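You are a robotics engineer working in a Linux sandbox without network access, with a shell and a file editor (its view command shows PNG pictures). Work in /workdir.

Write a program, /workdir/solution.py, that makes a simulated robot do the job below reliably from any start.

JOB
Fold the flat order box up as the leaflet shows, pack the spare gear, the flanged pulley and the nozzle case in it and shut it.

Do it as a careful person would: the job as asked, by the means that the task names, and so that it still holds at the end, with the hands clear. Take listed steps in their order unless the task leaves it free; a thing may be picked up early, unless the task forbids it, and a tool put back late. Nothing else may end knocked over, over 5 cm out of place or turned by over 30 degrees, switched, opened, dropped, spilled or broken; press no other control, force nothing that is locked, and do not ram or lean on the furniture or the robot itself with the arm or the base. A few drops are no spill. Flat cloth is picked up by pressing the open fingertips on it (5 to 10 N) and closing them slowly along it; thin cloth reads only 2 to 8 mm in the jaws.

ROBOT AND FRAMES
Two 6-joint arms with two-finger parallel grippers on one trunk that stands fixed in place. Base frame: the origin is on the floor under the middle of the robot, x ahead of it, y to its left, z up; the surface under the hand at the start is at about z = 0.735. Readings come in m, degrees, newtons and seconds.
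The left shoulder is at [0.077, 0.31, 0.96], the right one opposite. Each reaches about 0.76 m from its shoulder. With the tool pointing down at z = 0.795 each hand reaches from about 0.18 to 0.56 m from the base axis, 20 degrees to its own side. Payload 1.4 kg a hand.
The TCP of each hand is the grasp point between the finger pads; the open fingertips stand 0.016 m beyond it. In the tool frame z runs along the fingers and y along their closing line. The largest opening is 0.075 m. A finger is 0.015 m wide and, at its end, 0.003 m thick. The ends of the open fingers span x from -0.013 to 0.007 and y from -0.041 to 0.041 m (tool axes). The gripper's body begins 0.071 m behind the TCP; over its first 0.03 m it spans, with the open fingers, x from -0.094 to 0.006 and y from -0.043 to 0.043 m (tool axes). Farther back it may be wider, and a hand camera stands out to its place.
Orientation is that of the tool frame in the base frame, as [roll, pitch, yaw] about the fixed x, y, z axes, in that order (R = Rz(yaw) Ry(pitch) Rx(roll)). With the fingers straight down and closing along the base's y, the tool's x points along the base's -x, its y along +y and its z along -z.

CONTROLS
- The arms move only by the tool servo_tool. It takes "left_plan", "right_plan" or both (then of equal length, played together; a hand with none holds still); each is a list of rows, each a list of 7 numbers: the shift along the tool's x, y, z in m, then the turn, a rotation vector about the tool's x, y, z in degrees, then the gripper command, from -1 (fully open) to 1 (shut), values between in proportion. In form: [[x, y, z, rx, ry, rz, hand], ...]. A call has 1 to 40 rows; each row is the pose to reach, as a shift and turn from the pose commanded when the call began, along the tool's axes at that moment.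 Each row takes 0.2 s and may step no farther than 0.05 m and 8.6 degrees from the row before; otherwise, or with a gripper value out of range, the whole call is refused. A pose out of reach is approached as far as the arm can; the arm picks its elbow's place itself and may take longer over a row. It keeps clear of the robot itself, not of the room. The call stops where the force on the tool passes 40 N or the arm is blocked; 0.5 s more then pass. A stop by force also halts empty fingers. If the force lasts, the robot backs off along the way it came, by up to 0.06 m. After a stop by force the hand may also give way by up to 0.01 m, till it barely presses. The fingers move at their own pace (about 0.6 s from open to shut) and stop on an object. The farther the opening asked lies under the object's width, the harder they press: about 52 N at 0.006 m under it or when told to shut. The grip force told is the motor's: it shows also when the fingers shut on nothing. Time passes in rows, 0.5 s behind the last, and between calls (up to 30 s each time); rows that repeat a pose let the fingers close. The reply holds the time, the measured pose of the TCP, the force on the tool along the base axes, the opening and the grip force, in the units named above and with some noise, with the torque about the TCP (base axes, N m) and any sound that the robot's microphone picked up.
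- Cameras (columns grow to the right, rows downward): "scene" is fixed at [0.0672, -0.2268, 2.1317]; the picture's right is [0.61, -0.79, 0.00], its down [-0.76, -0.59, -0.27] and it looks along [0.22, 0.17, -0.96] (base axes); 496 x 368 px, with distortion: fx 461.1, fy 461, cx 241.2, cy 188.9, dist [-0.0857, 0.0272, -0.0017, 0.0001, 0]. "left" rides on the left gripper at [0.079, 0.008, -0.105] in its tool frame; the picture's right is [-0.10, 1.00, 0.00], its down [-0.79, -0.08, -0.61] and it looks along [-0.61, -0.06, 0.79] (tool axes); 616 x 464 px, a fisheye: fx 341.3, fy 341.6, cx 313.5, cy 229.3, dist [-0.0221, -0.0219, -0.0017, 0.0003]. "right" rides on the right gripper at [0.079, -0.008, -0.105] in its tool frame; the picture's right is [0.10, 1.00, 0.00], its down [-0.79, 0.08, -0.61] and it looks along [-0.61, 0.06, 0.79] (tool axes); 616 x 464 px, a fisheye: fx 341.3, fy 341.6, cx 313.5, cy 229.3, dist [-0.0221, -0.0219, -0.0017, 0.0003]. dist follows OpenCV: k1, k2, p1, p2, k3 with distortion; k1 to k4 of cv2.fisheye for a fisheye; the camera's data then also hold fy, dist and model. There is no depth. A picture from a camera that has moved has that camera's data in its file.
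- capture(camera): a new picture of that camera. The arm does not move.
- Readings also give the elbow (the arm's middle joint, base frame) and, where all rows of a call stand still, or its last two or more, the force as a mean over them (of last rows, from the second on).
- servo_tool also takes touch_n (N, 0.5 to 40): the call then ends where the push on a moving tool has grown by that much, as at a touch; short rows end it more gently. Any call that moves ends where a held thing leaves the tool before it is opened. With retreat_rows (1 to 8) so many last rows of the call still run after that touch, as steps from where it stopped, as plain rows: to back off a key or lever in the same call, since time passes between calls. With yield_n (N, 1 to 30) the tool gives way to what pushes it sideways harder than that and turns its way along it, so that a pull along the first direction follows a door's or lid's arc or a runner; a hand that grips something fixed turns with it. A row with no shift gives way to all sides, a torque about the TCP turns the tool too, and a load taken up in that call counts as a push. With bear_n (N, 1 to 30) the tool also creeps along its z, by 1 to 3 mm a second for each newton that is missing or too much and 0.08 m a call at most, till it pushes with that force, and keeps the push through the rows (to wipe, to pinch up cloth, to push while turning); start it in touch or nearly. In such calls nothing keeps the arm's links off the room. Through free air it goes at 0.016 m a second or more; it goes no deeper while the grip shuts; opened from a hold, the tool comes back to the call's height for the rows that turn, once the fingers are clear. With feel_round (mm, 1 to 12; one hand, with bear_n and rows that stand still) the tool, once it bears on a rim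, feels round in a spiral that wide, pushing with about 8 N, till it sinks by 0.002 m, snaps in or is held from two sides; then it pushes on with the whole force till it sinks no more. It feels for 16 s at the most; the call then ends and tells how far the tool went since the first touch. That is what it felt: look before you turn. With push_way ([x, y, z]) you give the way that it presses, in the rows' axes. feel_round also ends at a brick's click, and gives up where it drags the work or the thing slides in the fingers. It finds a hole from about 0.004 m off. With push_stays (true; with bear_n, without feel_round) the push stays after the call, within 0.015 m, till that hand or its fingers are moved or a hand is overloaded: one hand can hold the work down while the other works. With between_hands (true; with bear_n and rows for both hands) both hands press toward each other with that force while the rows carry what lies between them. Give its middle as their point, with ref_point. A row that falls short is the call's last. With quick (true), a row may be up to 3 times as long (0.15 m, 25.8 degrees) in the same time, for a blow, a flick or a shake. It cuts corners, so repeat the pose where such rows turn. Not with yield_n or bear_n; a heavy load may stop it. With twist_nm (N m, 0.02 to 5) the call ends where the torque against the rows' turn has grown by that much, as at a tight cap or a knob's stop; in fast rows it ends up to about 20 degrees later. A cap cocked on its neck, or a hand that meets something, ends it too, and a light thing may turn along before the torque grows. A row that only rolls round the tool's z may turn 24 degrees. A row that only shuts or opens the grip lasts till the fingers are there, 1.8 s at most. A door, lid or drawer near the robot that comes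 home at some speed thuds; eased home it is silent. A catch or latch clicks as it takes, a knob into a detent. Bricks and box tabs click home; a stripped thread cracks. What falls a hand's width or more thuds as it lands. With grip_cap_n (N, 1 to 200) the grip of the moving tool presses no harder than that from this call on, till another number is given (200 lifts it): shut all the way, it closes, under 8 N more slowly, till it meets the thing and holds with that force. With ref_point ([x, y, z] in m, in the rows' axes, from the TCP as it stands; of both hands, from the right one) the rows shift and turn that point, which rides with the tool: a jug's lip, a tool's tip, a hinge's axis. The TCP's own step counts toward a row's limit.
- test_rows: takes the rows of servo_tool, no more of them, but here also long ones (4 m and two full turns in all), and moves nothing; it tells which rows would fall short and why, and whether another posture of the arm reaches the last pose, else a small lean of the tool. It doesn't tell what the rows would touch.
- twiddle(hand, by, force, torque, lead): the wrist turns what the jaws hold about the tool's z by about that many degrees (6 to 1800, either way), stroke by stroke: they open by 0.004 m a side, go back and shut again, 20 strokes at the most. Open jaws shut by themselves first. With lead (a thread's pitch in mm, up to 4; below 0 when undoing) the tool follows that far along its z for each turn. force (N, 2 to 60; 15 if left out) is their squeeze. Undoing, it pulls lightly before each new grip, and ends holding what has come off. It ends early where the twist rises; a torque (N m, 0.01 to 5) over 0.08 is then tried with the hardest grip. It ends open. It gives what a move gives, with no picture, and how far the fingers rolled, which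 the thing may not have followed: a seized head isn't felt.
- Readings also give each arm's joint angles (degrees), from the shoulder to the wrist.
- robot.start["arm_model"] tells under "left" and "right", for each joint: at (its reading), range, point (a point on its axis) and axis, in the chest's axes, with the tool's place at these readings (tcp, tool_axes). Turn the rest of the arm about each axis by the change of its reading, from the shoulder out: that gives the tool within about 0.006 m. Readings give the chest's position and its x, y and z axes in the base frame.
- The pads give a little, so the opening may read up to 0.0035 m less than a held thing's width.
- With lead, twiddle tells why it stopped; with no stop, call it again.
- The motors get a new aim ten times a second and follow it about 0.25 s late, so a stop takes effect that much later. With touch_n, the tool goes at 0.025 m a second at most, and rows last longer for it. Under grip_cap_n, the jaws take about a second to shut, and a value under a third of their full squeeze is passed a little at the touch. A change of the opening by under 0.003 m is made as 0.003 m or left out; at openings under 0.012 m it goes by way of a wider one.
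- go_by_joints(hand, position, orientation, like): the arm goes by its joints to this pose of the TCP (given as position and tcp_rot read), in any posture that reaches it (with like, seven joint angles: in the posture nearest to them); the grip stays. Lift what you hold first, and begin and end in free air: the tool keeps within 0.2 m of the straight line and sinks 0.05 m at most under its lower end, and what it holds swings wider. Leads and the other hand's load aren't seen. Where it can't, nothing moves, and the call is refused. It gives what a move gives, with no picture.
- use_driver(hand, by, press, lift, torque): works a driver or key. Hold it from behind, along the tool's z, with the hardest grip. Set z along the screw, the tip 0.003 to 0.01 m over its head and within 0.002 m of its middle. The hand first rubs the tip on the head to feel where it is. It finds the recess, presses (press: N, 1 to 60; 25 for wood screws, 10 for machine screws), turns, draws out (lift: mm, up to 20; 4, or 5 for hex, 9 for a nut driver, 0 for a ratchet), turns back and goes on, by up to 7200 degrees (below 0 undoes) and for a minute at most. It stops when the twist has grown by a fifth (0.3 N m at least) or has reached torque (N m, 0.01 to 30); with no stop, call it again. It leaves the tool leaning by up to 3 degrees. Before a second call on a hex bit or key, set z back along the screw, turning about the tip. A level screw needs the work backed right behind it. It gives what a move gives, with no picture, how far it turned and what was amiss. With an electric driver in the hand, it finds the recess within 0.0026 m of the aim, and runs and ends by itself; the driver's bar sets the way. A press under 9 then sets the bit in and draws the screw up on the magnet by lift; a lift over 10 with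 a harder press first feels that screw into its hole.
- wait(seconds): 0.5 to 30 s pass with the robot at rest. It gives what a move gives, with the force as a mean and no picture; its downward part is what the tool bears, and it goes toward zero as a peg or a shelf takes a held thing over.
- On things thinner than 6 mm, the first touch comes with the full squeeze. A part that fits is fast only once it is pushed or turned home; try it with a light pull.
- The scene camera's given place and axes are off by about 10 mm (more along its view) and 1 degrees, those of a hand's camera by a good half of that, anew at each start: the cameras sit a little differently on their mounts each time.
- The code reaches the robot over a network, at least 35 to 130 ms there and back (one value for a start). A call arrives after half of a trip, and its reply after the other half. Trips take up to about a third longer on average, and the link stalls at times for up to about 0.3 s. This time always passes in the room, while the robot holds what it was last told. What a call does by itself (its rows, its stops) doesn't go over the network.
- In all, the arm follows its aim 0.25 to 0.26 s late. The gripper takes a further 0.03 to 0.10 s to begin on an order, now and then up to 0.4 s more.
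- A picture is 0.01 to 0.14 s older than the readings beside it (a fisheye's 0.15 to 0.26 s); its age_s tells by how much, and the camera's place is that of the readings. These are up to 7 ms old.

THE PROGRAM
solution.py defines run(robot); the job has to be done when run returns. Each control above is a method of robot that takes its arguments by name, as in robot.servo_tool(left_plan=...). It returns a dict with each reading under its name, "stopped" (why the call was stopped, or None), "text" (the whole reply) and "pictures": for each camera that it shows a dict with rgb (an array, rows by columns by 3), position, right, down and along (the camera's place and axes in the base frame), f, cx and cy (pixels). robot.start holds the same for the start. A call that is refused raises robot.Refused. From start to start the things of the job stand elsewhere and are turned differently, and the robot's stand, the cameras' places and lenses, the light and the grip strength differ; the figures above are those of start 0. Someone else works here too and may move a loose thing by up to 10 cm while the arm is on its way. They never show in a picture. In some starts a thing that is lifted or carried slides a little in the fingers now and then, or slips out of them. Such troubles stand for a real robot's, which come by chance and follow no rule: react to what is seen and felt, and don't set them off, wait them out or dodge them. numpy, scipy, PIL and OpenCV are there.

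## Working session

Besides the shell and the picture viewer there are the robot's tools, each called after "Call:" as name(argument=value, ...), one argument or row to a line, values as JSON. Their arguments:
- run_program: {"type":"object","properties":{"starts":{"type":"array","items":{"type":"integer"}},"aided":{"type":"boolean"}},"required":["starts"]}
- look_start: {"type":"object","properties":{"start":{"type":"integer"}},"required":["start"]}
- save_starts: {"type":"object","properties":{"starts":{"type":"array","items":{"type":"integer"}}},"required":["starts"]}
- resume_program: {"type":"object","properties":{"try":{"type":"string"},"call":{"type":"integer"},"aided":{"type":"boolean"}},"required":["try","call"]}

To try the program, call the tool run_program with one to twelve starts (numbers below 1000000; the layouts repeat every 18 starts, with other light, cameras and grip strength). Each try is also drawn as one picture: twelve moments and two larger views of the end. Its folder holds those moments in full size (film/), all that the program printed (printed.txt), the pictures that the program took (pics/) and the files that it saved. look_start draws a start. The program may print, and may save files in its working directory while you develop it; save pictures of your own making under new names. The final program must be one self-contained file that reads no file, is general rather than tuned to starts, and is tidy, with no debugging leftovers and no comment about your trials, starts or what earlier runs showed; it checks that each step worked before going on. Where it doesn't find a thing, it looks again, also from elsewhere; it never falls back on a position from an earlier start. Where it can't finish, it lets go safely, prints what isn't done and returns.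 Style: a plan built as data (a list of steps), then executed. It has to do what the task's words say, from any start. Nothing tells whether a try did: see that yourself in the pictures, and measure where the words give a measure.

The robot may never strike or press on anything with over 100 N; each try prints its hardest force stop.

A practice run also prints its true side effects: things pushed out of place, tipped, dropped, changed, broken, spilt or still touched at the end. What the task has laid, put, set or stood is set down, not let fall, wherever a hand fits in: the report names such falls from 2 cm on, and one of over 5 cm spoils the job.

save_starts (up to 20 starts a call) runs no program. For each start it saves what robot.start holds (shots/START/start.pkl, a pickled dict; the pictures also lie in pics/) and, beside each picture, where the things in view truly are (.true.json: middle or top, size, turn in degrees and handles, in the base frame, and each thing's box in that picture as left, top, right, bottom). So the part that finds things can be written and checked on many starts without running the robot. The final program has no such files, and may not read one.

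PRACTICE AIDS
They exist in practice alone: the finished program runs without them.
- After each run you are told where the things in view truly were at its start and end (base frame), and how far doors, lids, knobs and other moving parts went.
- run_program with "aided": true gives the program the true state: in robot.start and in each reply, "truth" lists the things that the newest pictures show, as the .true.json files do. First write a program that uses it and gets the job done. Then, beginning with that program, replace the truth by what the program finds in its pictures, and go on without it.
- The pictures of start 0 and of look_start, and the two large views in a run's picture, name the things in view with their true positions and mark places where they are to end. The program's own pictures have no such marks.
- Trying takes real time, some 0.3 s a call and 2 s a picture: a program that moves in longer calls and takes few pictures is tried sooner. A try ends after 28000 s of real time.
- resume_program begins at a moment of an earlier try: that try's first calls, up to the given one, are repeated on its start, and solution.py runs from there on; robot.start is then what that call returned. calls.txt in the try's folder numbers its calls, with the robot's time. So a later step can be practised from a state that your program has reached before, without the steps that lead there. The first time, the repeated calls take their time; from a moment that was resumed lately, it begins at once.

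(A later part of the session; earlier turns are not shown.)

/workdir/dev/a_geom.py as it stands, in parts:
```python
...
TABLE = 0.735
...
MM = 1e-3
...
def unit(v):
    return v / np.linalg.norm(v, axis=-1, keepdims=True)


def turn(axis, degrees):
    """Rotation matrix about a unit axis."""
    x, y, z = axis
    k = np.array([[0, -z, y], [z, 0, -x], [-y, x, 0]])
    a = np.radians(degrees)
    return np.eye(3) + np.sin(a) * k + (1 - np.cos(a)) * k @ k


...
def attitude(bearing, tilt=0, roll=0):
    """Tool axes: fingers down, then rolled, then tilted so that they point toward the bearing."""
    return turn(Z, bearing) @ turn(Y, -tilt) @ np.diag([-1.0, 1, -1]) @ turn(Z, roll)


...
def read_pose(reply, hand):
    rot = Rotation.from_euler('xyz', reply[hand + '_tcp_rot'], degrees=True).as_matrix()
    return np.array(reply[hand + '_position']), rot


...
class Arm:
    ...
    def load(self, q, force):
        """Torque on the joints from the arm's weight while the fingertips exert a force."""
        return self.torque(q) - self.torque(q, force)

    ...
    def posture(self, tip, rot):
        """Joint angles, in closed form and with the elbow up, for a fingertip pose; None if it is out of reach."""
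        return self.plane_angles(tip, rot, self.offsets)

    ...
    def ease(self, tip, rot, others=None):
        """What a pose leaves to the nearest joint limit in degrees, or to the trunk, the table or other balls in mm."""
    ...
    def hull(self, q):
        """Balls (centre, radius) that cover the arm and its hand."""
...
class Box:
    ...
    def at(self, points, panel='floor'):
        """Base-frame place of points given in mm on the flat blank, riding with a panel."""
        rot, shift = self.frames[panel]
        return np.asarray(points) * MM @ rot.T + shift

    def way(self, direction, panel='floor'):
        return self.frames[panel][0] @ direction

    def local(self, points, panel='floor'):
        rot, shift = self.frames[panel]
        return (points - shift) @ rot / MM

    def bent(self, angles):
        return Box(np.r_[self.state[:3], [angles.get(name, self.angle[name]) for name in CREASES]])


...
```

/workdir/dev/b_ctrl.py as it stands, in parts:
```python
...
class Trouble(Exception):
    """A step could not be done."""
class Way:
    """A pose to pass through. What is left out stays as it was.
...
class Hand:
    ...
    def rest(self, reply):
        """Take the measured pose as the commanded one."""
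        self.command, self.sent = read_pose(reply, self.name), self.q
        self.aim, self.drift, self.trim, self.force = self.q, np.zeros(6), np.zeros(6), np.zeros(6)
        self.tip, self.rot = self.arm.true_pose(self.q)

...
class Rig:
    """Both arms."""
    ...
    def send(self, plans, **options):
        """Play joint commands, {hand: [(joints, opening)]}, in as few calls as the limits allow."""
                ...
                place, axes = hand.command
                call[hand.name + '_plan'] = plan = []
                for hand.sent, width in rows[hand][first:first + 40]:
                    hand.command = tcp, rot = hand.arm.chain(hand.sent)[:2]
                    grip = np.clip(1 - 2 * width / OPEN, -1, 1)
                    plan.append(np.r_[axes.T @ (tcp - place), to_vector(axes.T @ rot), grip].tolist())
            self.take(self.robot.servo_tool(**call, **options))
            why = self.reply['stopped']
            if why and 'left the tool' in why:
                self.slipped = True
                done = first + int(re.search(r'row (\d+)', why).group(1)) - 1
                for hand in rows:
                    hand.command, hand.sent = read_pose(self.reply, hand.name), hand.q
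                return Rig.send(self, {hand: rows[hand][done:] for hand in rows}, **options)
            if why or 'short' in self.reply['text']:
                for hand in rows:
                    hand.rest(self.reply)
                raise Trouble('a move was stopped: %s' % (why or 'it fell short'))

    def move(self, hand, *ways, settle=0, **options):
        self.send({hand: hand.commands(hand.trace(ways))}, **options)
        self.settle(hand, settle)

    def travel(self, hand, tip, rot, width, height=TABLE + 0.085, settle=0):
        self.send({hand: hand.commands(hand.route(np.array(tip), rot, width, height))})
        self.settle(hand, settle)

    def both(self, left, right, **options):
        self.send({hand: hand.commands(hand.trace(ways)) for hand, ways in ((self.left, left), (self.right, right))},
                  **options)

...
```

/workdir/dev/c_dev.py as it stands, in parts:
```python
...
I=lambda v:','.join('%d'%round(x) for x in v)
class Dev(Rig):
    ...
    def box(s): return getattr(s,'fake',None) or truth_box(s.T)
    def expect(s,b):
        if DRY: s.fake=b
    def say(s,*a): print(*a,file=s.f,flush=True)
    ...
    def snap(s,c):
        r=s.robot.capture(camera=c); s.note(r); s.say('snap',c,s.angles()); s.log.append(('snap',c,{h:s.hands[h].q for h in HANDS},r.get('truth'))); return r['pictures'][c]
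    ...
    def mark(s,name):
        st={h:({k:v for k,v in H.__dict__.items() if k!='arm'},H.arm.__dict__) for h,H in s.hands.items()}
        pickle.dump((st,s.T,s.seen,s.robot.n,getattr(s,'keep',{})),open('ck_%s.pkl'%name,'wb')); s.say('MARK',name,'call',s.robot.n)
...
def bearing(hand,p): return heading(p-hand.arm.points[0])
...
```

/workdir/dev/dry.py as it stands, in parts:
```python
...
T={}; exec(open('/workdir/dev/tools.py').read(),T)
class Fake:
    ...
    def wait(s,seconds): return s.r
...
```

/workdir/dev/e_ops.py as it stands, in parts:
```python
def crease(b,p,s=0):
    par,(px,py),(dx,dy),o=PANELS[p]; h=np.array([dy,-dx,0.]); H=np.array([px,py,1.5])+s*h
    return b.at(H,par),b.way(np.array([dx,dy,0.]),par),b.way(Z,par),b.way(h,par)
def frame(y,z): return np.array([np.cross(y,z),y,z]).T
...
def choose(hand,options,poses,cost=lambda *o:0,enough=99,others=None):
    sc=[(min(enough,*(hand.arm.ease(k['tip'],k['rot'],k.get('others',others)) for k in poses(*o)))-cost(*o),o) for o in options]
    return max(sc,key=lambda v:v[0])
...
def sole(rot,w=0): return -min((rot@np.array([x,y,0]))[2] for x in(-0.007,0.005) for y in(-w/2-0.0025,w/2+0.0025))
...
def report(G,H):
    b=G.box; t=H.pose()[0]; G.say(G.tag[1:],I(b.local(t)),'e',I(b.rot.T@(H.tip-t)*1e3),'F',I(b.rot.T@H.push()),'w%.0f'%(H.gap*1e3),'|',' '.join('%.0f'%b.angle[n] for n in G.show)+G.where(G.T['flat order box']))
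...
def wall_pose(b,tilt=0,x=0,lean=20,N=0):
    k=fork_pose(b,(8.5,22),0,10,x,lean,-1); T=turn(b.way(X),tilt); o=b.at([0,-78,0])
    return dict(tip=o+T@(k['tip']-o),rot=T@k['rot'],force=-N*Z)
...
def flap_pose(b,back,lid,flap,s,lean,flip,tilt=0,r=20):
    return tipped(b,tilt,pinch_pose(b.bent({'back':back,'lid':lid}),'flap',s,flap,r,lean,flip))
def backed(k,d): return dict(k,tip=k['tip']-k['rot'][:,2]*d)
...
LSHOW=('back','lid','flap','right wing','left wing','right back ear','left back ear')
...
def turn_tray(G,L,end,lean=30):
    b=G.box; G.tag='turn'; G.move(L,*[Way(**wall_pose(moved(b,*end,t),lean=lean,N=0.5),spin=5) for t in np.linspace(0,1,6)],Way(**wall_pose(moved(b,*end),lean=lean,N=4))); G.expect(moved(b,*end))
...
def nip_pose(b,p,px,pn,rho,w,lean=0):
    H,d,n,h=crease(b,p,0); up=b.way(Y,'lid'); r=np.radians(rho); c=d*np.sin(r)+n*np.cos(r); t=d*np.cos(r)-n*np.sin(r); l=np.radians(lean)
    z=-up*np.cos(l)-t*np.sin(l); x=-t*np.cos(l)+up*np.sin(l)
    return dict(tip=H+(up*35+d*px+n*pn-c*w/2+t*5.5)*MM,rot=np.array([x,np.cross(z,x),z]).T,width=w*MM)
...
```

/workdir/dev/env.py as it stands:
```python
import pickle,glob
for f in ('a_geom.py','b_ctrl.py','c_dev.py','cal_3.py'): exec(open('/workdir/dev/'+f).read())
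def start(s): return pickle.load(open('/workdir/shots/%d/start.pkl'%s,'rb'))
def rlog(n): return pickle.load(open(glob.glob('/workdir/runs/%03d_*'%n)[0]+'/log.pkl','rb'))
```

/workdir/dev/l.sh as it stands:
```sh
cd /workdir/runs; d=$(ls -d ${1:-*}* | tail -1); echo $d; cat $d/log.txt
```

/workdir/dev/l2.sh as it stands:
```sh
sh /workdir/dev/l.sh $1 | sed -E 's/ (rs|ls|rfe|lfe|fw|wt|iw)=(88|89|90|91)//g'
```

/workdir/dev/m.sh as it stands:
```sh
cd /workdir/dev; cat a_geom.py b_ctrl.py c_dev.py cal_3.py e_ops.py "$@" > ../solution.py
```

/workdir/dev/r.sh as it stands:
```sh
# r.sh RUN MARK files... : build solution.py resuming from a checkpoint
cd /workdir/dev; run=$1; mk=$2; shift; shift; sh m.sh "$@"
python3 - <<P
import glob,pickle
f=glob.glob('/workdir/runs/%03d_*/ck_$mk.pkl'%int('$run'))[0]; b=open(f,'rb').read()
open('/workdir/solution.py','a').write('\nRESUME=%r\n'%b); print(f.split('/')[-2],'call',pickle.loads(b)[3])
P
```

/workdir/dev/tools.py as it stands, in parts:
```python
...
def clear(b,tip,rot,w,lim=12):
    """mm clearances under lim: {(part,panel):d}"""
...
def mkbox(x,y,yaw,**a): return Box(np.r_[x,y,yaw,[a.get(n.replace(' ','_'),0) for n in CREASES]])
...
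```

```bash
sh /workdir/dev/l2.sh
```

```text
062_start3
wait rbe=85 l=36 lbe=85 llw=79 @436,-126,737 134 t0
turn l 1,-74,22 e -1,-1,0 F -0.2,-0.1,-4.4 w9 rbe=85 l=36 lbe=85 llw=79 @439,-126,737 130 t0
snap scene rbe=85 l=36 lbe=85 llw=79
#nip [46, 47, 47, 47, 47, 48, 48]
nip -97,135,134 e 4,0,1 F 1,-1,-1 w39 | 37 36 -0 79 81 85 85 @439,-126,736 130 t0
nip -98,131,135 e 9,0,0 F 1,-2,-3 w33 | 37 37 -0 79 83 85 85 @438,-125,736 129 t0
nip -95,130,135 e 10,2,0 F 1,0,1 w26 | 37 40 -0 79 94 85 85
nip -96,130,135 e 13,3,-1 F 2,-1,-2 w18 | 37 40 -0 79 96 85 85 @437,-125,736 128 t0
nip -96,134,134 e 15,4,-2 F 2,0,-1 w10 | 37 41 -0 79 92 85 85 @436,-124,736 128 t0
nip -95,134,134 e 14,4,-2 F 2,0,0 w0 | 37 41 -0 79 90 85 84
nip -118,131,178 e -1,-1,1 F 0,1,2 w46 | 37 41 -0 79 79 86 85 @436,-124,736 127 t0
#nip [33, 30, 28, 37, 40, 35, 35]
nip 97,123,136 e -1,1,0 F 0,-1,-3 w42 | 36 41 -0 79 79 85 85 @436,-125,737 128 t0
nip 96,120,135 e -5,0,1 F -1,0,1 w33 | 36 42 -0 81 79 85 85 @437,-125,737 129 t0
nip 92,122,135 e -5,1,1 F -1,0,0 w27 | 34 43 -0 91 79 85 85 @438,-125,737 129 t0
nip 89,124,135 e -6,1,1 F -1,0,-2 w19 | 33 42 -0 96 79 85 85 @438,-126,737 129 t0
nip 89,127,135 e -6,3,0 F -2,0,-2 w11 | 32 40 -0 96 79 85 85 @439,-126,737 130 t0
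nip 90,128,135 e -6,2,0 F -2,-1,-2 w0 | 33 42 -0 95 79 85 85 @440,-127,737 130 t0
nip 120,124,180 e 0,-1,1 F 0,1,3 w46 | 33 41 -0 79 79 85 85 @440,-127,736 130 t0
MARK k2 call 268
turn l 3,-73,22 e 0,0,0 F 0.0,0.0,0.0 w9 rbe=85 bw=36 rlw=79 l=41 lbe=85 @394,-129,737 187 t0
   !! ['left hand out of reach, approached as far as the arm can: row 17 (row 17: the arm would meet the other arm; short by 0.01 m and 4.0 degrees)']
TROUBLE a move was stopped: it fell short
snap scene rbe=85 bw=36 rlw=79 l=41 lbe=85
```

```bash
cd /workdir && cat >> dev/e_ops.py <<'E'
def wing_pose(b,p,a,lean,r=31,s=234):
    H,d,n,h=crease(b,p,0); up=b.way(Y,'lid'); d=turn(h,a)@d; l=np.radians(lean); z=-up*np.cos(l)-d*np.sin(l); x=up*np.sin(l)-d*np.cos(l)
    return dict(tip=H+(up*(s-195)+d*r)*MM,rot=np.array([x,np.cross(z,x),z]).T)
E
cat > dev/s1.py <<'E'
exec(open('/workdir/dev/tools.py').read())
L,R=ARMS['left'],ARMS['right']
A=dict(right_side=90,left_side=90,front=90,top=90,inner=90,right_front_ear=90,left_front_ear=90,right_back_ear=85,left_back_ear=85,back=37,lid=41)
b=mkbox(440,-125,135,**A)
for l,r,s in((8,28,229),(20,31,234),(30,31,234),(40,31,234),(30,33,237),(45,31,237)):
  o=[]
  for a in(155,160,165):
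    k=wing_pose(b,'right wing',a,l,r,s); c=clear(b.bent({'right wing':a,'flap':-20}),k['tip'],k['rot'],0.003,9); o.append({kk[1]:round(min(v2 for k2,v2 in c.items() if k2[1]==kk[1]),1) for kk,v in c.items() if kk[1]!='right wing'})
  print(l,r,s,o)
for st in [(440,-125,135),(440,-125,120),(420,-125,150),(420,-150,135),(400,-130,165),(400,-140,190)]:
    b=mkbox(*st,**A); k=wall_pose(b,0,0,30); q=L.posture(k['tip'],k['rot']); O=L.hull(q)
    for l in(20,30,40): print(st,l,[[round(R.ease(**wing_pose(b,p,a,l),others=O)) for a in(0,25,55,90,130,168)] for p in('right wing','left wing')])
E
python3 dev/s1.py
```

```text
8 28 229 [{'lid': np.float64(-2.0), 'flap': np.float64(-2.5)}, {'lid': np.float64(-4.6), 'flap': np.float64(-4.3)}, {'lid': np.float64(-6.2), 'flap': np.float64(-6.4)}]
20 31 234 [{'lid': np.float64(1.6), 'flap': np.float64(1.1)}, {'lid': np.float64(-0.9), 'flap': np.float64(-2.6)}, {'lid': np.float64(-3.8), 'flap': np.float64(-7.0)}]
30 31 234 [{'lid': np.float64(3.5), 'flap': np.float64(1.1)}, {'lid': np.float64(0.5), 'flap': np.float64(-3.6)}, {'lid': np.float64(-6.6), 'flap': np.float64(-8.7)}]
40 31 234 [{'lid': np.float64(5.1), 'flap': np.float64(1.8)}, {'lid': np.float64(-2.2), 'flap': np.float64(-3.3)}, {'lid': np.float64(-10.4), 'flap': np.float64(-10.6), 'left wing': np.float64(-1.4)}]
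30 33 237 [{'lid': np.float64(4.5), 'flap': np.float64(2.4)}, {'lid': np.float64(1.5), 'flap': np.float64(-1.9)}, {'lid': np.float64(-4.7), 'flap': np.float64(-7.4)}]
45 31 237 [{'lid': np.float64(4.3), 'flap': np.float64(3.5)}, {'lid': np.float64(-3.1), 'flap': np.float64(-3.0)}, {'lid': np.float64(-11.1), 'flap': np.float64(-11.3), 'left wing': np.float64(-1.4)}]
(440, -125, 135) 20 [[17, 30, -16, -17, 22, 31], [13, 6, 5, 14, 34, 18]]
(440, -125, 135) 30 [[-3, 11, -36, -52, 11, 23], [0, -12, -14, 2, 11, 24]]
(440, -125, 135) 40 [[-25, 8, -37, -81, -2, 14], [-16, -99, -99, -12, -23, 29]]
(440, -125, 120) 20 [[17, -17, -54, -34, 26, 41], [28, 19, 14, 17, 29, 42]]
(440, -125, 120) 30 [[-3, -18, -68, -60, 17, 36], [18, 7, 1, 5, 4, 45]]
(440, -125, 120) 40 [[-18, -44, -73, -76, -1, 29], [8, -5, -14, -9, -28, 34]]
(420, -125, 150) 20 [[17, 30, 17, -1, 20, 24], [-2, -9, -2, 15, 28, -3]]
(420, -125, 150) 30 [[-3, 11, -3, -36, 10, 14], [-99, -99, -99, 5, 12, 1]]
(420, -125, 150) 40 [[-25, -10, -5, -66, 0, 4], [-99, -99, -99, -7, -25, 5]]
(420, -150, 135) 20 [[17, 30, -9, -14, 24, 31], [14, 8, 8, 18, 36, 15]]
(420, -150, 135) 30 [[-3, 11, -29, -50, 14, 23], [1, -7, -7, 8, 10, 21]]
(420, -150, 135) 40 [[-25, -10, -28, -79, -2, 14], [-14, -99, -99, -4, -25, 26]]
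(400, -130, 165) 20 [[-9, 25, 37, 11, 9, 18], [-99, -99, -9, 17, 14, -24]]
(400, -130, 165) 30 [[-3, 11, 20, -21, -2, 7], [-99, -99, -99, 10, 2, -20]]
(400, -130, 165) 40 [[-25, -10, 9, -54, -5, -3], [-99, -99, -99, 1, -15, -18]]
(400, -140, 190) 20 [[-40, -40, 4, -15, -10, 5], [-99, -99, -99, 16, -6, -54]]
(400, -140, 190) 30 [[-40, -35, 11, -28, -22, -6], [-99, -99, -99, 15, -8, -52]]
(400, -140, 190) 40 [[-41, -30, 18, -33, -24, -18], [-99, -99, -99, 12, -15, -49]]
```

```bash
cd /workdir && cat >> dev/e_ops.py <<'E'
NIP=[(20,29,0,46,0),(4,29,0,46,0.5),(-8,28,0,46,1.7),(-22,26,0,44,2.6),(-24,24,0,25,2.6),(-24,14,0,15,1.5),(-24,3,0,0,0)]
def nip_wing(G,R,p):
    b=G.box; G.show=LSHOW; d=crease(b,p)[1]; P=[dict(nip_pose(b,p,*k[:4]),force=-d*k[4]) for k in NIP]; G.say('#nip',[round(R.arm.ease(k['tip'],k['rot'])) for k in P]); k=P[0]; G.tag='_'
    G.travel(R,backed(k,0.04)['tip'],k['rot'],k['width'],height=TABLE+0.22,settle=1); G.move(R,Way(k['tip'],pace=0.01))
    for k in P[1:]: G.tag='_nip'; G.move(R,Way(**k,pace=0.006,rows=2)); report(G,R)
    G.move(R,Way(rows=3)); report(G,R)
    G.move(R,*[Way(**dict(k,force=[0,0,0]),pace=0.008,rows=2) for k in P[-2::-1]]); G.move(R,Way(R.tip+Z*0.045)); report(G,R); G.expect(b.bent({p:95}))
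E
cat > dev/p9.py <<'E'
def prog(G,L,R):
    G.wait(0.5); G.expect(G.box); turn_tray(G,L,(440,-125,132)); G.move(L,Way(force=[0,0,-10])); G.snap('scene'); nip_wing(G,R,'left wing'); nip_wing(G,R,'right wing'); G.travel(R,np.array([0.33,-0.33,0.98]),attitude(0),0.05); G.mark('k2'); turn_tray(G,L,(390,-130,190)); G.wait(0.5); G.snap('scene')
E
sh dev/r.sh 61 k p9.py && python3 dev/dry.py
```

```text
061_start3 call 243
dry run: calls 28
#nip [44, 45, 46, 47, 47, 47, 47]
#nip [34, 32, 29, 25, 25, 25, 25]
```

Call:
resume_program(
  try="061_start3",
  call=243,
  aided=true,
)

```text
start 3: the program ran to its end; ended at 627 s after 33 calls; force stops 0; side effects: order box front is still touched; order box inner is still touched; picture: runs/063_start3/film.png
truly, at the start (base frame, m): flat order box middle [0.489, -0.182, 0.736], turned 177.0 degrees; spare gear middle [0.403, 0.12, 0.754], turned -78.0 degrees; flat order box inside top [0.489, -0.184, 0.738], turned 177.0 degrees; flanged pulley middle [0.484, 0.138, 0.754], turned -78.0 degrees; nozzle case middle [0.565, 0.156, 0.754], turned -74.0 degrees; flat order box right side middle [0.373, -0.176, 0.736], turned to 0.0 degrees (shut 90.0, open 0.0); flat order box right front ear middle [0.379, -0.074, 0.736], turned to -0.0 degrees (shut 90.0, open 0.0); flat order box right back ear middle [0.368, -0.276, 0.736], turned to 0.0 degrees (shut 90.0, open 0.0); flat order box front wall middle [0.494, -0.082, 0.736], turned to -0.0 degrees (shut 90.0, open 0.0); flat order box wall top middle [0.496, -0.054, 0.736], turned to -0.0 degrees (shut 90.0, open 0.0); flat order box inner wall middle [0.497, -0.028, 0.736], turned to 0.0 degrees (shut 90.0, open 0.0); flat order box back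 wall middle [0.483, -0.283, 0.736], turned to -0.0 degrees (shut 90.0, open 0.0); flat order box right lid wing middle [0.373, -0.376, 0.736], turned to 0.0 degrees (shut 90.0, open 0.0); flat order box lid middle [0.478, -0.378, 0.736], turned to 0.0 degrees (shut 90.0, open 0.0); flat order box left side middle [0.604, -0.189, 0.736], turned to 0.0 degrees (shut 90.0, open 0.0); flat order box left front ear middle [0.61, -0.087, 0.736], turned to -0.0 degrees (shut 90.0, open 0.0)
truly, at the end (base frame, m): flat order box middle [0.417, -0.153, 0.777], turned -170.0 degrees; flat order box inside top [0.417, -0.155, 0.779], turned -170.0 degrees; nozzle case middle [0.565, 0.156, 0.754], turned -74.0 degrees; flat order box front wall middle [0.402, -0.075, 0.792], turned to 89.5 degrees (shut 90.0, open 0.0); flat order box inner wall middle [0.403, -0.082, 0.793], turned to 89.3 degrees (shut 90.0, open 0.0); flat order box wall top middle [0.399, -0.076, 0.816], turned to 91.3 degrees (shut 90.0, open 0.0); flat order box right front ear middle [0.341, -0.09, 0.787], turned to 89.6 degrees (shut 90.0, open 0.0); flat order box lid flap middle [0.421, -0.285, 0.979], turned to 0.0 degrees (shut 90.0, open 0.0); flat order box right side middle [0.324, -0.167, 0.793], turned to 89.4 degrees (shut 90.0, open 0.0); flat order box right lid wing middle [0.34, -0.271, 0.887], turned to 92.9 degrees (shut 90.0, open 0.0); flat order box left side middle [0.504, -0.135, 0.81], turned to 89.3 degrees (shut 90.0, open 0.0); flat order box lid middle [0.428, -0.273, 0.889], turned to 41.8 degrees (shut 90.0, open 0.0); flat order box right back ear middle [0.363, -0.236, 0.805], turned to 85.3 degrees (shut 90.0, open 0.0); flat order box left back ear middle [0.49,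 -0.214, 0.816], turned to 84.5 degrees (shut 90.0, open 0.0); flat order box back wall middle [0.431, -0.246, 0.803], turned to 34.7 degrees (shut 90.0, open 0.0); flat order box left lid wing middle [0.508, -0.241, 0.902], turned to 93.8 degrees (shut 90.0, open 0.0)
truly, parts that move: flat order box right side turns from 90 (shut) to 0 (open) degrees: 0 at the start, 0 to 89.5 on the way, 89.4 at the end; flat order box right front ear turns from 90 (shut) to 0 (open) degrees: -0 at the start, -0 to 89.6 on the way, 89.6 at the end; flat order box right back ear turns from 90 (shut) to 0 (open) degrees: 0 at the start, 0 to 85.4 on the way, 85.3 at the end; flat order box front wall turns from 90 (shut) to 0 (open) degrees: -0 at the start, -0 to 89.6 on the way, 89.5 at the end; flat order box wall top turns from 90 (shut) to 0 (open) degrees: -0 at the start, -0 to 91.3 on the way, 91.3 at the end; flat order box inner wall turns from 90 (shut) to 0 (open) degrees: 0 at the start, 0 to 89.4 on the way, 89.3 at the end; flat order box back wall turns from 90 (shut) to 0 (open) degrees: -0 at the start, -0 to 37.3 on the way, 34.7 at the end; flat order box right lid wing turns from 90 (shut) to 0 (open) degrees: 0 at the start, 0 to 92.9 on the way, 92.9 at the end
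```

```bash
sh /workdir/dev/l2.sh
```

```text
063_start3
wait rbe=85 bw=37 l=36 lbe=85 llw=79 @436,-126,737 134 t0
turn l 1,-74,22 e -1,-1,0 F 0.2,-0.2,-3.8 w9 rbe=85 bw=37 l=36 lbe=85 llw=79 @438,-126,737 132 t0
turn l -1,-74,24 e 0,-1,-2 F -0.1,-0.3,-10.7 w9 rbe=85 bw=37 l=36 lbe=85 llw=79
snap scene rbe=85 bw=37 l=36 lbe=85 llw=79
#nip [44, 46, 47, 47, 47, 47, 48]
nip -98,140,132 e 2,-1,1 F 1,-1,-1 w46 | 37 36 -0 79 84 85 85
nip -86,141,132 e 1,0,1 F 2,0,-1 w46 | 37 36 -0 79 108 85 85
nip -75,141,132 e 1,0,0 F 3,-1,-2 w43 | 35 36 -0 79 125 85 84 @437,-125,737 131 t0
nip -72,136,133 e 0,-3,2 F 3,-1,-2 w25 | 34 40 0 79 136 85 84
nip -72,140,132 e -1,-2,2 F 1,0,0 w16 | 34 40 0 79 152 85 84
nip -72,144,131 e 0,-2,1 F 0,0,0 w6 | 35 40 0 79 172 85 84
nip -72,144,131 e 0,-2,1 F 0,0,0 w6 | 35 40 0 79 172 85 84
nip -115,138,177 e -1,-1,1 F 0,1,2 w44 | 32 38 0 79 94 85 84
#nip [29, 29, 28, 28, 27, 27, 27]
nip 97,145,130 e 0,1,-1 F -1,0,-1 w44 | 32 38 0 79 94 85 84
nip 84,147,129 e 0,1,-1 F -2,-1,-2 w44 | 33 37 0 79 94 85 84
nip 75,147,129 e 1,0,-1 F -3,0,0 w44 | 33 38 0 79 94 85 84 @439,-127,737 132 t0
nip 74,142,129 e 0,-1,2 F -2,0,0 w23 | 30 42 0 79 94 85 84
nip 75,147,129 e 1,-1,0 F -1,-1,-1 w14 | 33 39 0 79 94 85 84 @441,-128,737 132 t0
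nip 75,151,128 e 1,-1,0 F 0,-1,-1 w6 | 33 38 0 79 94 85 84 @441,-127,737 132 t0
nip 75,151,128 e 1,-1,0 F 0,-1,-1 w6 | 33 38 0 79 94 85 84
nip 121,146,173 e 1,-2,0 F 0,1,3 w45 | 31 38 0 79 94 85 84 @441,-127,737 133 t0
MARK k2 call 273
turn l 3,-73,56 e 20,-27,-34 F 2.5,-2.0,-6.3 w9 rbe=85 bw=35 l=42 lbe=84 llw=94 @417,-153,777 190 t9
wait rbe=85 bw=35 l=42 lbe=84 llw=94
snap scene rbe=85 bw=35 rlw=93 l=42 lbe=84
```

```bash
cd /workdir/runs/063*; tail -8 calls.txt | cut -c1-300; python3 -c "
import pickle,numpy as np
np.set_printoptions(precision=1,suppress=True,linewidth=200)
for e in pickle.load(open('log.pkl','rb')):
    if e[1]=='left' and e[0]!='snap': print(e[0],e[2],e[3],e[4],e[5])
"; cat printed.txt | head
```

```text
269 608.5 s servo_tool
270 609.6 s servo_tool
271 612.8 s servo_tool
272 614.0 s servo_tool
273 621.3 s servo_tool
274 626.1 s servo_tool
275 627.2 s wait
276 627.2 s capture
turn [40.1 61.  63.  26.6 85.8 -5.6] [40.  63.2 63.7 28.9 85.8 -5.9] [40.2 60.8 63.3 26.7 85.6 -5.5] [-0. -0. -4.  0.  0.  0.]
turn [40.1 61.3 63.1 26.8 85.9 -5.6] [40.  65.8 65.2 32.  86.2 -5.9] [40.2 61.  63.1 26.9 85.6 -5.7] [  0.   0. -10.   0.   0.   0.]
turn [ 54.1  48.5  85.2  32.2 116.4  61.6] [ 54.2  50.4  85.7  33.5 115.4  61.9] [ 54.   44.9  86.2  25.6 118.1  60.8] [-0. -0. -4.  0.  0.  0.]
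```

```bash
cd /workdir/runs; grep -h -r "left the tool" */log.txt | cut -c1-400 | head -5; sed -n 1,400p 063*/calls.txt | tail -34 | awk '{printf "%s:%s ", $1,$2}'; grep -h "!!" */log.txt | sed 's/[0-9.]\+/N/g' | cut -c1-220 | sort | uniq -c | sort -rn | head -20
```

```text
   !! ['stopped in row 1 (left hand): the held thing left the tool; the commanded pose is now the measured one']
TROUBLE a move was stopped: stopped in row 1 (left hand): the held thing left the tool; the commanded pose is now the measured one
243:564.7 244:565.7 245:568.2 246:569.1 247:569.2 248:575.2 249:576.7 250:577.9 251:579.0 252:580.7 253:581.6 254:583.1 255:584.0 256:585.2 257:588.4 258:589.5 259:597.9 260:598.6 261:600.0 262:601.1 263:602.3 264:603.5 265:604.5 266:606.1 267:606.8 268:607.5 269:608.5 270:609.6 271:612.8 272:614.0 273:621.3 274:626.1 275:627.2 276:627.2       4    !! ["right hand out of reach, approached as far as the arm can: row N (row N: the arm would meet the robot's body; short by N m and N degrees)"]
      3    !! ['stopped in row N (right hand): the arm was blocked; the commanded pose is now the measured one']
      3    !! ['right hand out of reach, approached as far as the arm can: row N (row N: the arm would meet the other arm; short by N m and N degrees)']
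      2    !! ['stopped in row N (right hand): the force on the tool passed its limit at N N (the readings are from after the stop); the commanded pose is now the measured one']
      2    !! ['stopped in row N (left hand): the force on the tool passed its limit at N N (the readings are from after the stop); the commanded pose is now the measured one']
      1    !! ['stopped in row N (right hand): the arm was blocked (hand on something outside); the commanded pose is now the measured one']
      1    !! ['stopped in row N (left hand): the held thing left the tool; the commanded pose is now the measured one']
      1    !! ['stopped in row N (left hand): the arm was blocked (hand on something outside); the commanded pose is now the measured one']
      1    !! ['left hand out of reach, approached as far as the arm can: row N (row N: the arm would meet the other arm; short by N m and N degrees)']
      1    !! ['heard: click, click']
```

```bash
cd /workdir && python3 - <<'E'
s=open('dev/b_ctrl.py').read()
old=s[s.index("            if why and 'left the tool' in why:"):s.index("    def move(self, hand")]
new='''            if why and 'left the tool' in why:
                self.slipped = True
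                done = first + int(re.search(r'row (\\d+)', why).group(1)) - 1
                left_over = {hand: rows[hand][done:] if hand in rows else [(hand.sent, hand.width)]
                             for hand in self.hands.values()}
                for hand in left_over:
                    hand.command, hand.sent = read_pose(self.reply, hand.name), hand.q
                self.say('   ##', why)
                return Rig.send(self, left_over, **options)
            if why or 'short' in self.reply['text']:
                for hand in self.hands.values() if why else rows:
                    hand.rest(self.reply)
                raise Trouble('a move was stopped: %s' % (why or 'it fell short'))

'''
s=s.replace(old,new); open('dev/b_ctrl.py','w').write(s)
E
cat > dev/s1.py <<'E'
exec(open('/workdir/dev/tools.py').read())
L,R=ARMS['left'],ARMS['right']
A=dict(right_side=90,left_side=90,front=90,top=90,inner=90,right_front_ear=90,left_front_ear=90,right_back_ear=85,left_back_ear=85,back=33,lid=39)
for st in [(400,-137,193),(400,-130,175),(420,-130,165),(390,-120,205)]:
  b=mkbox(*st,**A); k=wall_pose(b,0,0,30); q=L.posture(k['tip'],k['rot']); O=L.hull(q)
  for path in ([(15,12,122),(25,20,68)],[(10,10,122),(20,20,68)],[(15,22,122),(25,20,68)]):
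    P=lambda *o:[backed(flap_pose(b,*a,*o),d) for a in((33,39,0),*path) for d in(0,0.035)]
    r=max((min(R.ease(k['tip'],k['rot'],O) for k in P(*o)),o) for o in product((-40,0,40),(-45,-30,-15,0,15),(1,-1)))
    print(st,path,r[1],[round(R.ease(k['tip'],k['rot'],O)) for k in P(*r[1])],[round(R.ease(k['tip'],k['rot'])) for k in P(*r[1])])
E
python3 dev/s1.py
```

```text
(400, -137, 193) [(15, 12, 122), (25, 20, 68)] (0, -45, 1) [49, 50, 22, 17, 34, 32] [49, 50, 22, 17, 34, 32]
(400, -137, 193) [(10, 10, 122), (20, 20, 68)] (-40, -45, 1) [57, 57, 33, 27, 44, 41] [57, 57, 33, 27, 44, 41]
(400, -137, 193) [(15, 22, 122), (25, 20, 68)] (0, -45, 1) [49, 50, 12, 11, 34, 32] [49, 50, 12, 13, 34, 32]
(400, -130, 175) [(15, 12, 122), (25, 20, 68)] (0, -45, 1) [32, 33, 21, 20, 26, 19] [32, 33, 21, 20, 26, 19]
(400, -130, 175) [(10, 10, 122), (20, 20, 68)] (-40, -45, 1) [40, 39, 28, 25, 32, 31] [40, 39, 28, 25, 32, 31]
(400, -130, 175) [(15, 22, 122), (25, 20, 68)] (0, -45, 1) [32, 33, 16, 5, 26, 19] [32, 33, 20, 15, 26, 19]
(420, -130, 165) [(15, 12, 122), (25, 20, 68)] (-40, -45, 1) [36, 36, 24, 12, 35, 35] [36, 36, 24, 21, 35, 35]
(420, -130, 165) [(10, 10, 122), (20, 20, 68)] (-40, -15, 1) [41, 34, 35, 31, 45, 37] [41, 34, 35, 32, 45, 37]
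(420, -130, 165) [(15, 22, 122), (25, 20, 68)] (0, -45, 1) [29, 30, 13, 8, 28, 12] [29, 30, 13, 13, 28, 12]
(390, -120, 205) [(15, 12, 122), (25, 20, 68)] (0, -45, 1) [52, 50, 21, 20, 40, 37] [52, 50, 21, 20, 40, 37]
(390, -120, 205) [(10, 10, 122), (20, 20, 68)] (-40, -45, 1) [54, 53, 33, 31, 51, 48] [54, 53, 33, 31, 51, 48]
(390, -120, 205) [(15, 22, 122), (25, 20, 68)] (0, -45, 1) [52, 50, 9, 6, 40, 37] [52, 50, 9, 8, 40, 37]
```

```bash
cd /workdir && cat >> dev/e_ops.py <<'E'
def fold_flap(G,R,top=122):
    b=G.box; a0=np.array([b.angle[n] for n in('back','lid','flap')]); G.show=LSHOW; O=G.left.arm.hull(G.left.q); path=[(12,12,top),(25,22,66)]
    m,o=choose(R,product((-30,0),(-45,-30,-15),(1,-1)),lambda *o:[backed(flap_pose(b,*a,*o),d) for a in(a0,*path) for d in(0,0.04)],lambda s,l,f:abs(l)*0.1+abs(s)*0.05,15,O); G.say('#flap',m,o)
    P=lambda a:flap_pose(b,*a,*o); k=P(a0); G.tag='_'; u=b.way(Y,'flap')
    G.travel(R,k['tip']+u*0.04,k['rot'],0.06,height=TABLE+0.22,settle=1); G.tag='_pinch'; G.move(R,Way(k['tip'],pace=0.01),Way(width=0,rows=4)); report(G,R)
    for c in path:
        G.tag='_flap'; G.move(R,*[Way(**P(a0+(c-a0)*t)) for t in np.linspace(0,1,8)[1:]]); report(G,R); a0=np.array(c)
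    G.move(R,Way(width=0.05,rows=4)); G.move(R,Way(R.tip-R.rot[:,2]*0.045)); report(G,R); G.expect(b.bent({'flap':66,'back':30,'lid':32}))
def item_pose(c,z0,across,tilt,flip):
    """closing along the heading `across`, tilted toward across-90; the fingers' lowest point just over z0"""
    rot=attitude(across-90,tilt,flip); mid=np.r_[c[:2],z0+0.009]
    return dict(tip=mid+rot[:,2]*(0.009-0.002-sole(rot))/-rot[2,2],rot=rot)
def pack(G,L,name,spot,size):
    b=G.box; T=G.T[name]; c=np.array(T['centre']); goal=b.at([*spot,0]); th=bearing(L,c)
    A=[T['yaw']+a for a in(0,180)] if size>0.05 else [th+90+a for a in(-20,0,20)]
    m,(a,t,a2)=choose(L,product(A,(0,5,10,15,20,25,30),(b.yaw,b.yaw+180)),lambda a,t,a2:[dict(k,tip=k['tip']+Z*h) for k in(item_pose(c,0.746,a,t,0),item_pose(goal,0.738,a2,t,0)) for h in(0,0.08)],lambda a,t,a2:t*0.1,12); G.say('#pack',m,a,t,a2)
    k=item_pose(c,0.746,a,t,0); G.tag='_'; G.travel(L,backed(k,0.03)['tip'],k['rot'],0.075,height=TABLE+0.11,settle=2); G.snap('left')
    G.tag='pick'; G.move(L,Way(k['tip'],pace=0.008),Way(width=0,rows=4)); k=item_pose(goal,0.738,a2,t,0)
    G.tag='carry'; G.travel(L,backed(k,0.025)['tip'],k['rot'],0,height=TABLE+0.09,settle=2)
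    G.tag='set'; G.move(L,Way(k['tip'],pace=0.006),Way(force=[0,0,-3],rows=2),Way(width=size+0.012,force=[0,0,0],rows=3)); G.tag='_'; G.move(L,Way(backed(k,0.03)['tip']),Way(backed(k,0.03)['tip']+Z*0.05))
    G.snap('left'); G.say(name,I(G.box.local(np.array(G.T[name]['centre']))),G.T[name]['yaw']-b.yaw,G.T[name].get('tilt'))
def press_pose(b,back,lid,tau,r=55,N=0,brace=0,w=0.062):
    c=b.bent({'back':back,'lid':lid}); T=turn(X,-tau); e=b.way(T@Y); z=b.way(T@-Z)
    return dict(tip=c.at([0,124.5+r,0],'lid')+e*(w/2+0.001),rot=frame(e*np.sign(e@turn(Z,90)@unit(b.origin-[0.06,-0.3,TABLE])),z),width=w,force=c.way(Z,'lid')*N-b.way(Y)*brace)
def nudge_pose(b,y,z,F=(0,0),tilt=55):
    return dict(tip=b.at([0,y,z]),rot=attitude(b.yaw+90,tilt),width=0.04,force=b.rot@np.r_[0,F])
def tuck_pose(b,beta,flap,F,off=0):
    c=b.bent({'back':89,'lid':91-beta,'flap':flap}); p=b.local(c.at([0,266.3+22,-off],'flap')); return nudge_pose(b,p[1]-4,p[2]-3,F)
def shut(G,L,R):
    b=G.box; G.show=LSHOW; b0,l0=b.angle['back'],b.angle['lid']; G.tag='_'
    k=nudge_pose(b,-95,32); G.travel(L,settle=1,tip=k['tip'],rot=k['rot'],width=0.04); G.move(L,Way(**nudge_pose(b,-82,32),pace=0.005))
    k=press_pose(b,b0-8,l0,50); G.travel(R,backed(k,0.02)['tip'],k['rot'],k['width'],height=TABLE+0.15,settle=1); G.snap('right')
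    for a in(((b0,l0,50,0),(55,l0+5,45,1.5),(72,48,40,2)),((85,55,35,2.5),(89,62,32,2.7)),((89,70,31,3),)):
        G.tag='_lower'; G.move(R,*[Way(**press_pose(b,*v[:3],N=v[3]),pace=0.006) for v in a]); report(G,R)
    G.mark('n'); G.tag='_'; G.move(L,Way(**nudge_pose(b,-105,35)),Way(**tuck_pose(b,21,66,(0,0),14)),settle=1)
    for beta,flap,F in((21,70,1),(21,85,3.3),(20,103,5.3),(16,103,5.3),(12,102,5)):
        G.tag='_tuck'; G.both([Way(**tuck_pose(b,beta,flap,(F,-0.2*F)),pace=0.005,rows=2)],[Way(**press_pose(b,89,91-beta,30,N=3,brace=F),rows=2)]); report(G,L)
    G.tag='_home'; G.both([Way(**nudge_pose(b,-85,62),pace=0.005)],[Way(**press_pose(b,89,82,30,N=6),rows=3)]); report(G,R)
    G.move(R,Way(**press_pose(b,89,90,28,N=6),pace=0.003),Way(**press_pose(b,89,91,28,N=12),rows=2)); report(G,R)
    G.both([Way(**nudge_pose(b,-130,100))],[Way(force=[0,0,0]),Way(R.tip-R.rot[:,2]*0.06)]); G.wait(2); report(G,R)
E
cat > dev/p9.py <<'E'
def prog(G,L,R):
    G.wait(0.5); G.expect(G.box); G.move(L,Way(force=[0,0,-4])); turn_tray(G,L,(400,-135,193)); G.snap('scene'); fold_flap(G,R); G.mark('l')
    G.travel(R,np.array([0.3,-0.42,0.92]),attitude(-30),0.05); G.move(L,Way(width=0.04,force=[0,0,0],rows=3)); G.move(L,Way(L.tip-L.rot[:,2]*0.07)); G.snap('left')
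    pack(G,L,'spare gear',(42,27),0.043); pack(G,L,'flanged pulley',(-42,27),0.044); pack(G,L,'nozzle case',(0,-27),0.06); G.mark('m'); shut(G,L,R); G.snap('left'); G.snap('right')
E
sed -i 's/G.wait(0.5); G.expect(G.box); G.move(L,Way(force=\[0,0,-4\]));/G.wait(0.5); G.expect(G.box); L.command,L.sent=read_pose(G.reply,"left"),L.q;/' dev/p9.py
sh dev/r.sh 63 k2 p9.py && python3 dev/dry.py
```

```text
063_start3 call 273
dry run: calls 41
#flap 10.5 (0, -45, 1)
#pack 9.5 42.33400102981579 25 373.0
#pack 4.6686317974244105 49.111671466318384 30 373.0
#pack 10.5 106.0 15 373.0
TROUBLE the right hand cannot reach [ 0.4 -0.3  0.9] [-19.  66.  42.  95.  48. -39.]
```

```bash
cd /workdir && sed -i 's/turn_tray(G,L,(400,-135,193))/turn_tray(G,L,(395,-100,175))/' dev/p9.py && sh dev/r.sh 63 k2 p9.py && python3 dev/dry.py
```

```text
063_start3 call 273
dry run: calls 56
#flap 9.0 (-30, -45, 1)
#pack 10.5 42.33400102981579 15 355.0
#pack 9.0 49.111671466318384 30 355.0
#pack 10.5 106.0 15 355.0
```

Call:
resume_program(
  try="063_start3",
  call=273,
  aided=true,
)

```text
start 3: the program ran to its end; ended at 740 s after 67 calls; force stops 0; side effects: none; picture: runs/064_start3/film.png
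truly, at the start (base frame, m): flat order box middle [0.489, -0.182, 0.736], turned 177.0 degrees; spare gear middle [0.403, 0.12, 0.754], turned -78.0 degrees; flat order box inside top [0.489, -0.184, 0.738], turned 177.0 degrees; flanged pulley middle [0.484, 0.138, 0.754], turned -78.0 degrees; nozzle case middle [0.565, 0.156, 0.754], turned -74.0 degrees; flat order box right side middle [0.373, -0.176, 0.736], turned to 0.0 degrees (shut 90.0, open 0.0); flat order box right front ear middle [0.379, -0.074, 0.736], turned to -0.0 degrees (shut 90.0, open 0.0); flat order box right back ear middle [0.368, -0.276, 0.736], turned to 0.0 degrees (shut 90.0, open 0.0); flat order box front wall middle [0.494, -0.082, 0.736], turned to -0.0 degrees (shut 90.0, open 0.0); flat order box wall top middle [0.496, -0.054, 0.736], turned to -0.0 degrees (shut 90.0, open 0.0); flat order box inner wall middle [0.497, -0.028, 0.736], turned to 0.0 degrees (shut 90.0, open 0.0); flat order box back wall middle [0.483, -0.283, 0.736], turned to -0.0 degrees (shut 90.0, open 0.0); flat order box right lid wing middle [0.373, -0.376, 0.736], turned to 0.0 degrees (shut 90.0, open 0.0); flat order box lid middle [0.478, -0.378, 0.736], turned to 0.0 degrees (shut 90.0, open 0.0); flat order box left side middle [0.604, -0.189, 0.736], turned to 0.0 degrees (shut 90.0, open 0.0); flat order box left front ear middle [0.61, -0.087, 0.736], turned to -0.0 degrees (shut 90.0, open 0.0)
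truly, at the end (base frame, m): flat order box middle [0.396, 0.048, 0.736], turned 179.0 degrees; spare gear middle [0.354, 0.03, 0.746], turned -123.0 degrees; flat order box inside top [0.396, 0.046, 0.738], turned 179.0 degrees; flanged pulley middle [0.439, 0.021, 0.746], turned -123.0 degrees; nozzle case middle [0.402, 0.076, 0.746], turned -180.0 degrees; flat order box lid flap middle [0.391, -0.197, 0.836], turned to 58.2 degrees (shut 90.0, open 0.0); flat order box lid middle [0.393, -0.137, 0.778], turned to 28.7 degrees (shut 90.0, open 0.0); flat order box wall top middle [0.398, 0.122, 0.785], turned to 90.5 degrees (shut 90.0, open 0.0); flat order box inner wall middle [0.398, 0.118, 0.761], turned to 88.7 degrees (shut 90.0, open 0.0); flat order box right lid wing middle [0.307, -0.128, 0.795], turned to 92.9 degrees (shut 90.0, open 0.0); flat order box left lid wing middle [0.478, -0.131, 0.795], turned to 93.9 degrees (shut 90.0, open 0.0); flat order box left side middle [0.488, 0.046, 0.761], turned to 89.3 degrees (shut 90.0, open 0.0); flat order box front wall middle [0.398, 0.125, 0.761], turned to 89.4 degrees (shut 90.0, open 0.0); flat order box left back ear middle [0.46, -0.03, 0.761], turned to 82.3 degrees (shut 90.0, open 0.0); flat order box right front ear middle [0.335, 0.123, 0.761], turned to 89.6 degrees (shut 90.0, open 0.0); flat order box right side middle [0.305, 0.05, 0.761], turned to 89.4 degrees (shut 90.0, open 0.0)
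truly, parts that move: flat order box right side turns from 90 (shut) to 0 (open) degrees: 0 at the start, 0 to 89.5 on the way, 89.4 at the end; flat order box right front ear turns from 90 (shut) to 0 (open) degrees: -0 at the start, -0 to 89.6 on the way, 89.6 at the end; flat order box right back ear turns from 90 (shut) to 0 (open) degrees: 0 at the start, 0 to 85.4 on the way, 84.9 at the end; flat order box front wall turns from 90 (shut) to 0 (open) degrees: -0 at the start, -0 to 89.6 on the way, 89.4 at the end; flat order box wall top turns from 90 (shut) to 0 (open) degrees: -0 at the start, -0 to 91.3 on the way, 90.5 at the end; flat order box inner wall turns from 90 (shut) to 0 (open) degrees: 0 at the start, 0 to 89.4 on the way, 88.7 at the end; flat order box back wall turns from 90 (shut) to 0 (open) degrees: -0 at the start, -0.2 to 37.3 on the way, -0 at the end; flat order box right lid wing turns from 90 (shut) to 0 (open) degrees: 0 at the start, 0 to 93 on the way, 92.9 at the end
```

```bash
sh /workdir/dev/l2.sh | sed -E 's/ (rbe|lbe)=8[0-9]//g'
```

```text
064_start3
wait bw=31 l=38 llw=94 @441,-127,737 133 t0
turn l 3,-72,23 e 3,1,-1 F 1.2,-0.1,-2.4 w9 bw=31 l=38 llw=94 @401,-98,737 175 t0
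snap scene bw=31 rlw=93 l=38
#flap 10.5 (0, -45, 1)
pinch 0,177,174 e -1,-1,3 F -3,-2,-4 w2 | 31 38 0 93 94 85 84 @400,-98,736 175 t0
flap -1,237,81 e 0,-1,0 F 1,-1,2 w2 | -0 29 117 93 94 85 83
flap 1,208,143 e -2,1,1 F 0,0,0 w2 | 18 34 61 93 94 85 83
flap 32,196,173 e -1,0,1 F 2,0,3 w50 | 18 34 58 93 94 85 83
MARK l call 283
snap left bw=15 rlw=93 lf=45 @399,-97,736 175 t0
#pack 10.5 42.33400102981579 15 355.0
snap left bw=15 rlw=93 l=29 llw=94 lf=45
pick l 14,-216,14 e 0,1,0 F -0.5,0.4,-2.3 w41 bw=15 rlw=93 l=29 llw=94 lf=45
carry l 44,23,31 e -2,0,-1 F 0.1,-0.0,-0.1 w41 bw=15 rlw=93 l=29 llw=94 lf=45
carry l 45,20,28 e -3,2,2 F -0.2,-0.2,0.4 w41 bw=15 rlw=93 l=29 llw=94 lf=45
carry l 43,21,28 e -1,1,3 F -0.3,0.0,0.0 w41 bw=15 rlw=93 l=29 llw=94 lf=45
set l 41,29,7 e 1,0,-1 F 0.1,0.0,1.0 w55 bw=15 rlw=93 l=29 llw=94 lf=45
snap left bw=15 rlw=93 l=29 llw=94 lf=45
spare gear 41,24,11 -301.0 0
#pack 9.0 49.111671466318384 30 355.0
snap left bw=15 rlw=93 l=29 llw=94 lf=45
pick l -69,-240,16 e 3,0,0 F -1.1,0.6,-2.9 w42 bw=15 rlw=93 l=29 llw=94 lf=45
carry l -41,18,31 e -1,-1,-2 F -0.1,0.5,-1.0 w42 bw=15 rlw=93 l=29 llw=94 lf=45
carry l -40,17,26 e -2,0,3 F -0.1,-0.0,0.2 w42 bw=15 rlw=93 l=29 llw=94 lf=45
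carry l -43,17,28 e 1,0,2 F 0.1,-0.4,1.3 w42 bw=15 rlw=93 l=29 llw=94 lf=45
set l -43,30,9 e 1,0,-1 F -0.3,0.6,-1.0 w56 bw=15 rlw=93 l=29 llw=94 lf=45
snap left bw=15 l=29 llw=94 lf=45
flanged pulley -42,21,11 -303.0 0
#pack 10.5 106.0 15 355.0
snap left bw=15 rlw=93 l=29 llw=94 lf=45
pick l -144,-268,15 e 0,1,-1 F -1.3,-0.0,-4.5 w59 bw=15 rlw=93 l=29 llw=94 lf=45
carry l 1,-32,30 e -1,1,0 F 0.3,0.0,0.3 w59 bw=15 rlw=93 l=29 lf=45
carry l 1,-33,29 e -1,1,1 F 0.6,-0.5,2.4 w59 bw=15 rlw=93 l=29 lf=45
carry l 1,-33,29 e -1,1,2 F 0.6,-0.5,3.1 w59 bw=15 rlw=93 l=29 lf=45
set l -3,-23,8 e 3,-2,-2 F 0.1,0.1,-0.1 w72 bw=15 rlw=93 l=29 lf=45
snap left bw=15 rlw=93 l=29 lf=45
nozzle case -2,-33,11 1.0 0
MARK m call 319
snap right rlw=93 l=27 lf=73 @400,-95,736 175 t0
lower 2,123,77 e 2,-17,-2 F -1,-9,-5 w62 | 7 67 77 93 94 85 83 @407,-81,745 174 t7
lower 2,104,74 e 3,-29,-13 F -2,-14,-14 w61 | 8 82 73 93 94 85 83 @408,-80,747 173 t8
lower 2,101,73 e 3,-30,-19 F -2,-14,-15 w61 | 7 84 73 93 94 85 83
MARK n call 327
tuck 14,-15,84 e 0,-3,-2 F 0,1,-1 w40 | -0 77 74 93 94 85 83 @417,-43,736 173 t0
tuck 14,1,85 e -2,-10,-7 F -1,2,-1 w40 | -0 76 74 93 94 85 83 @416,-37,736 173 t0
tuck 10,34,84 e -4,-16,-10 F 0,1,0 w40 | -0 72 73 93 94 85 83 @413,-16,736 175 t0
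tuck 9,34,74 e -3,-17,-10 F 0,1,0 w40 | -0 72 73 93 94 85 83 @412,-16,736 175 t0
tuck 11,32,64 e -4,-17,-10 F 0,0,0 w40 | -0 72 73 93 94 85 83 @413,-16,736 175 t0
home -1,139,66 e 8,-6,-23 F -1,-9,-18 w63 | -0 66 85 93 94 85 83
home 2,211,16 e -4,-17,20 F 1,-1,-7 w60 | -0 19 93 93 94 85 82 @396,47,736 179 t0
wait rlw=93 l=29 lf=58 @396,48,736 179 t0
home 1,224,88 e -1,0,1 F 0,1,2 w61 | -0 29 58 93 94 85 82
snap left rlw=93 l=29 llw=94 lf=58
snap right rlw=93 l=29 llw=94 lf=58
```

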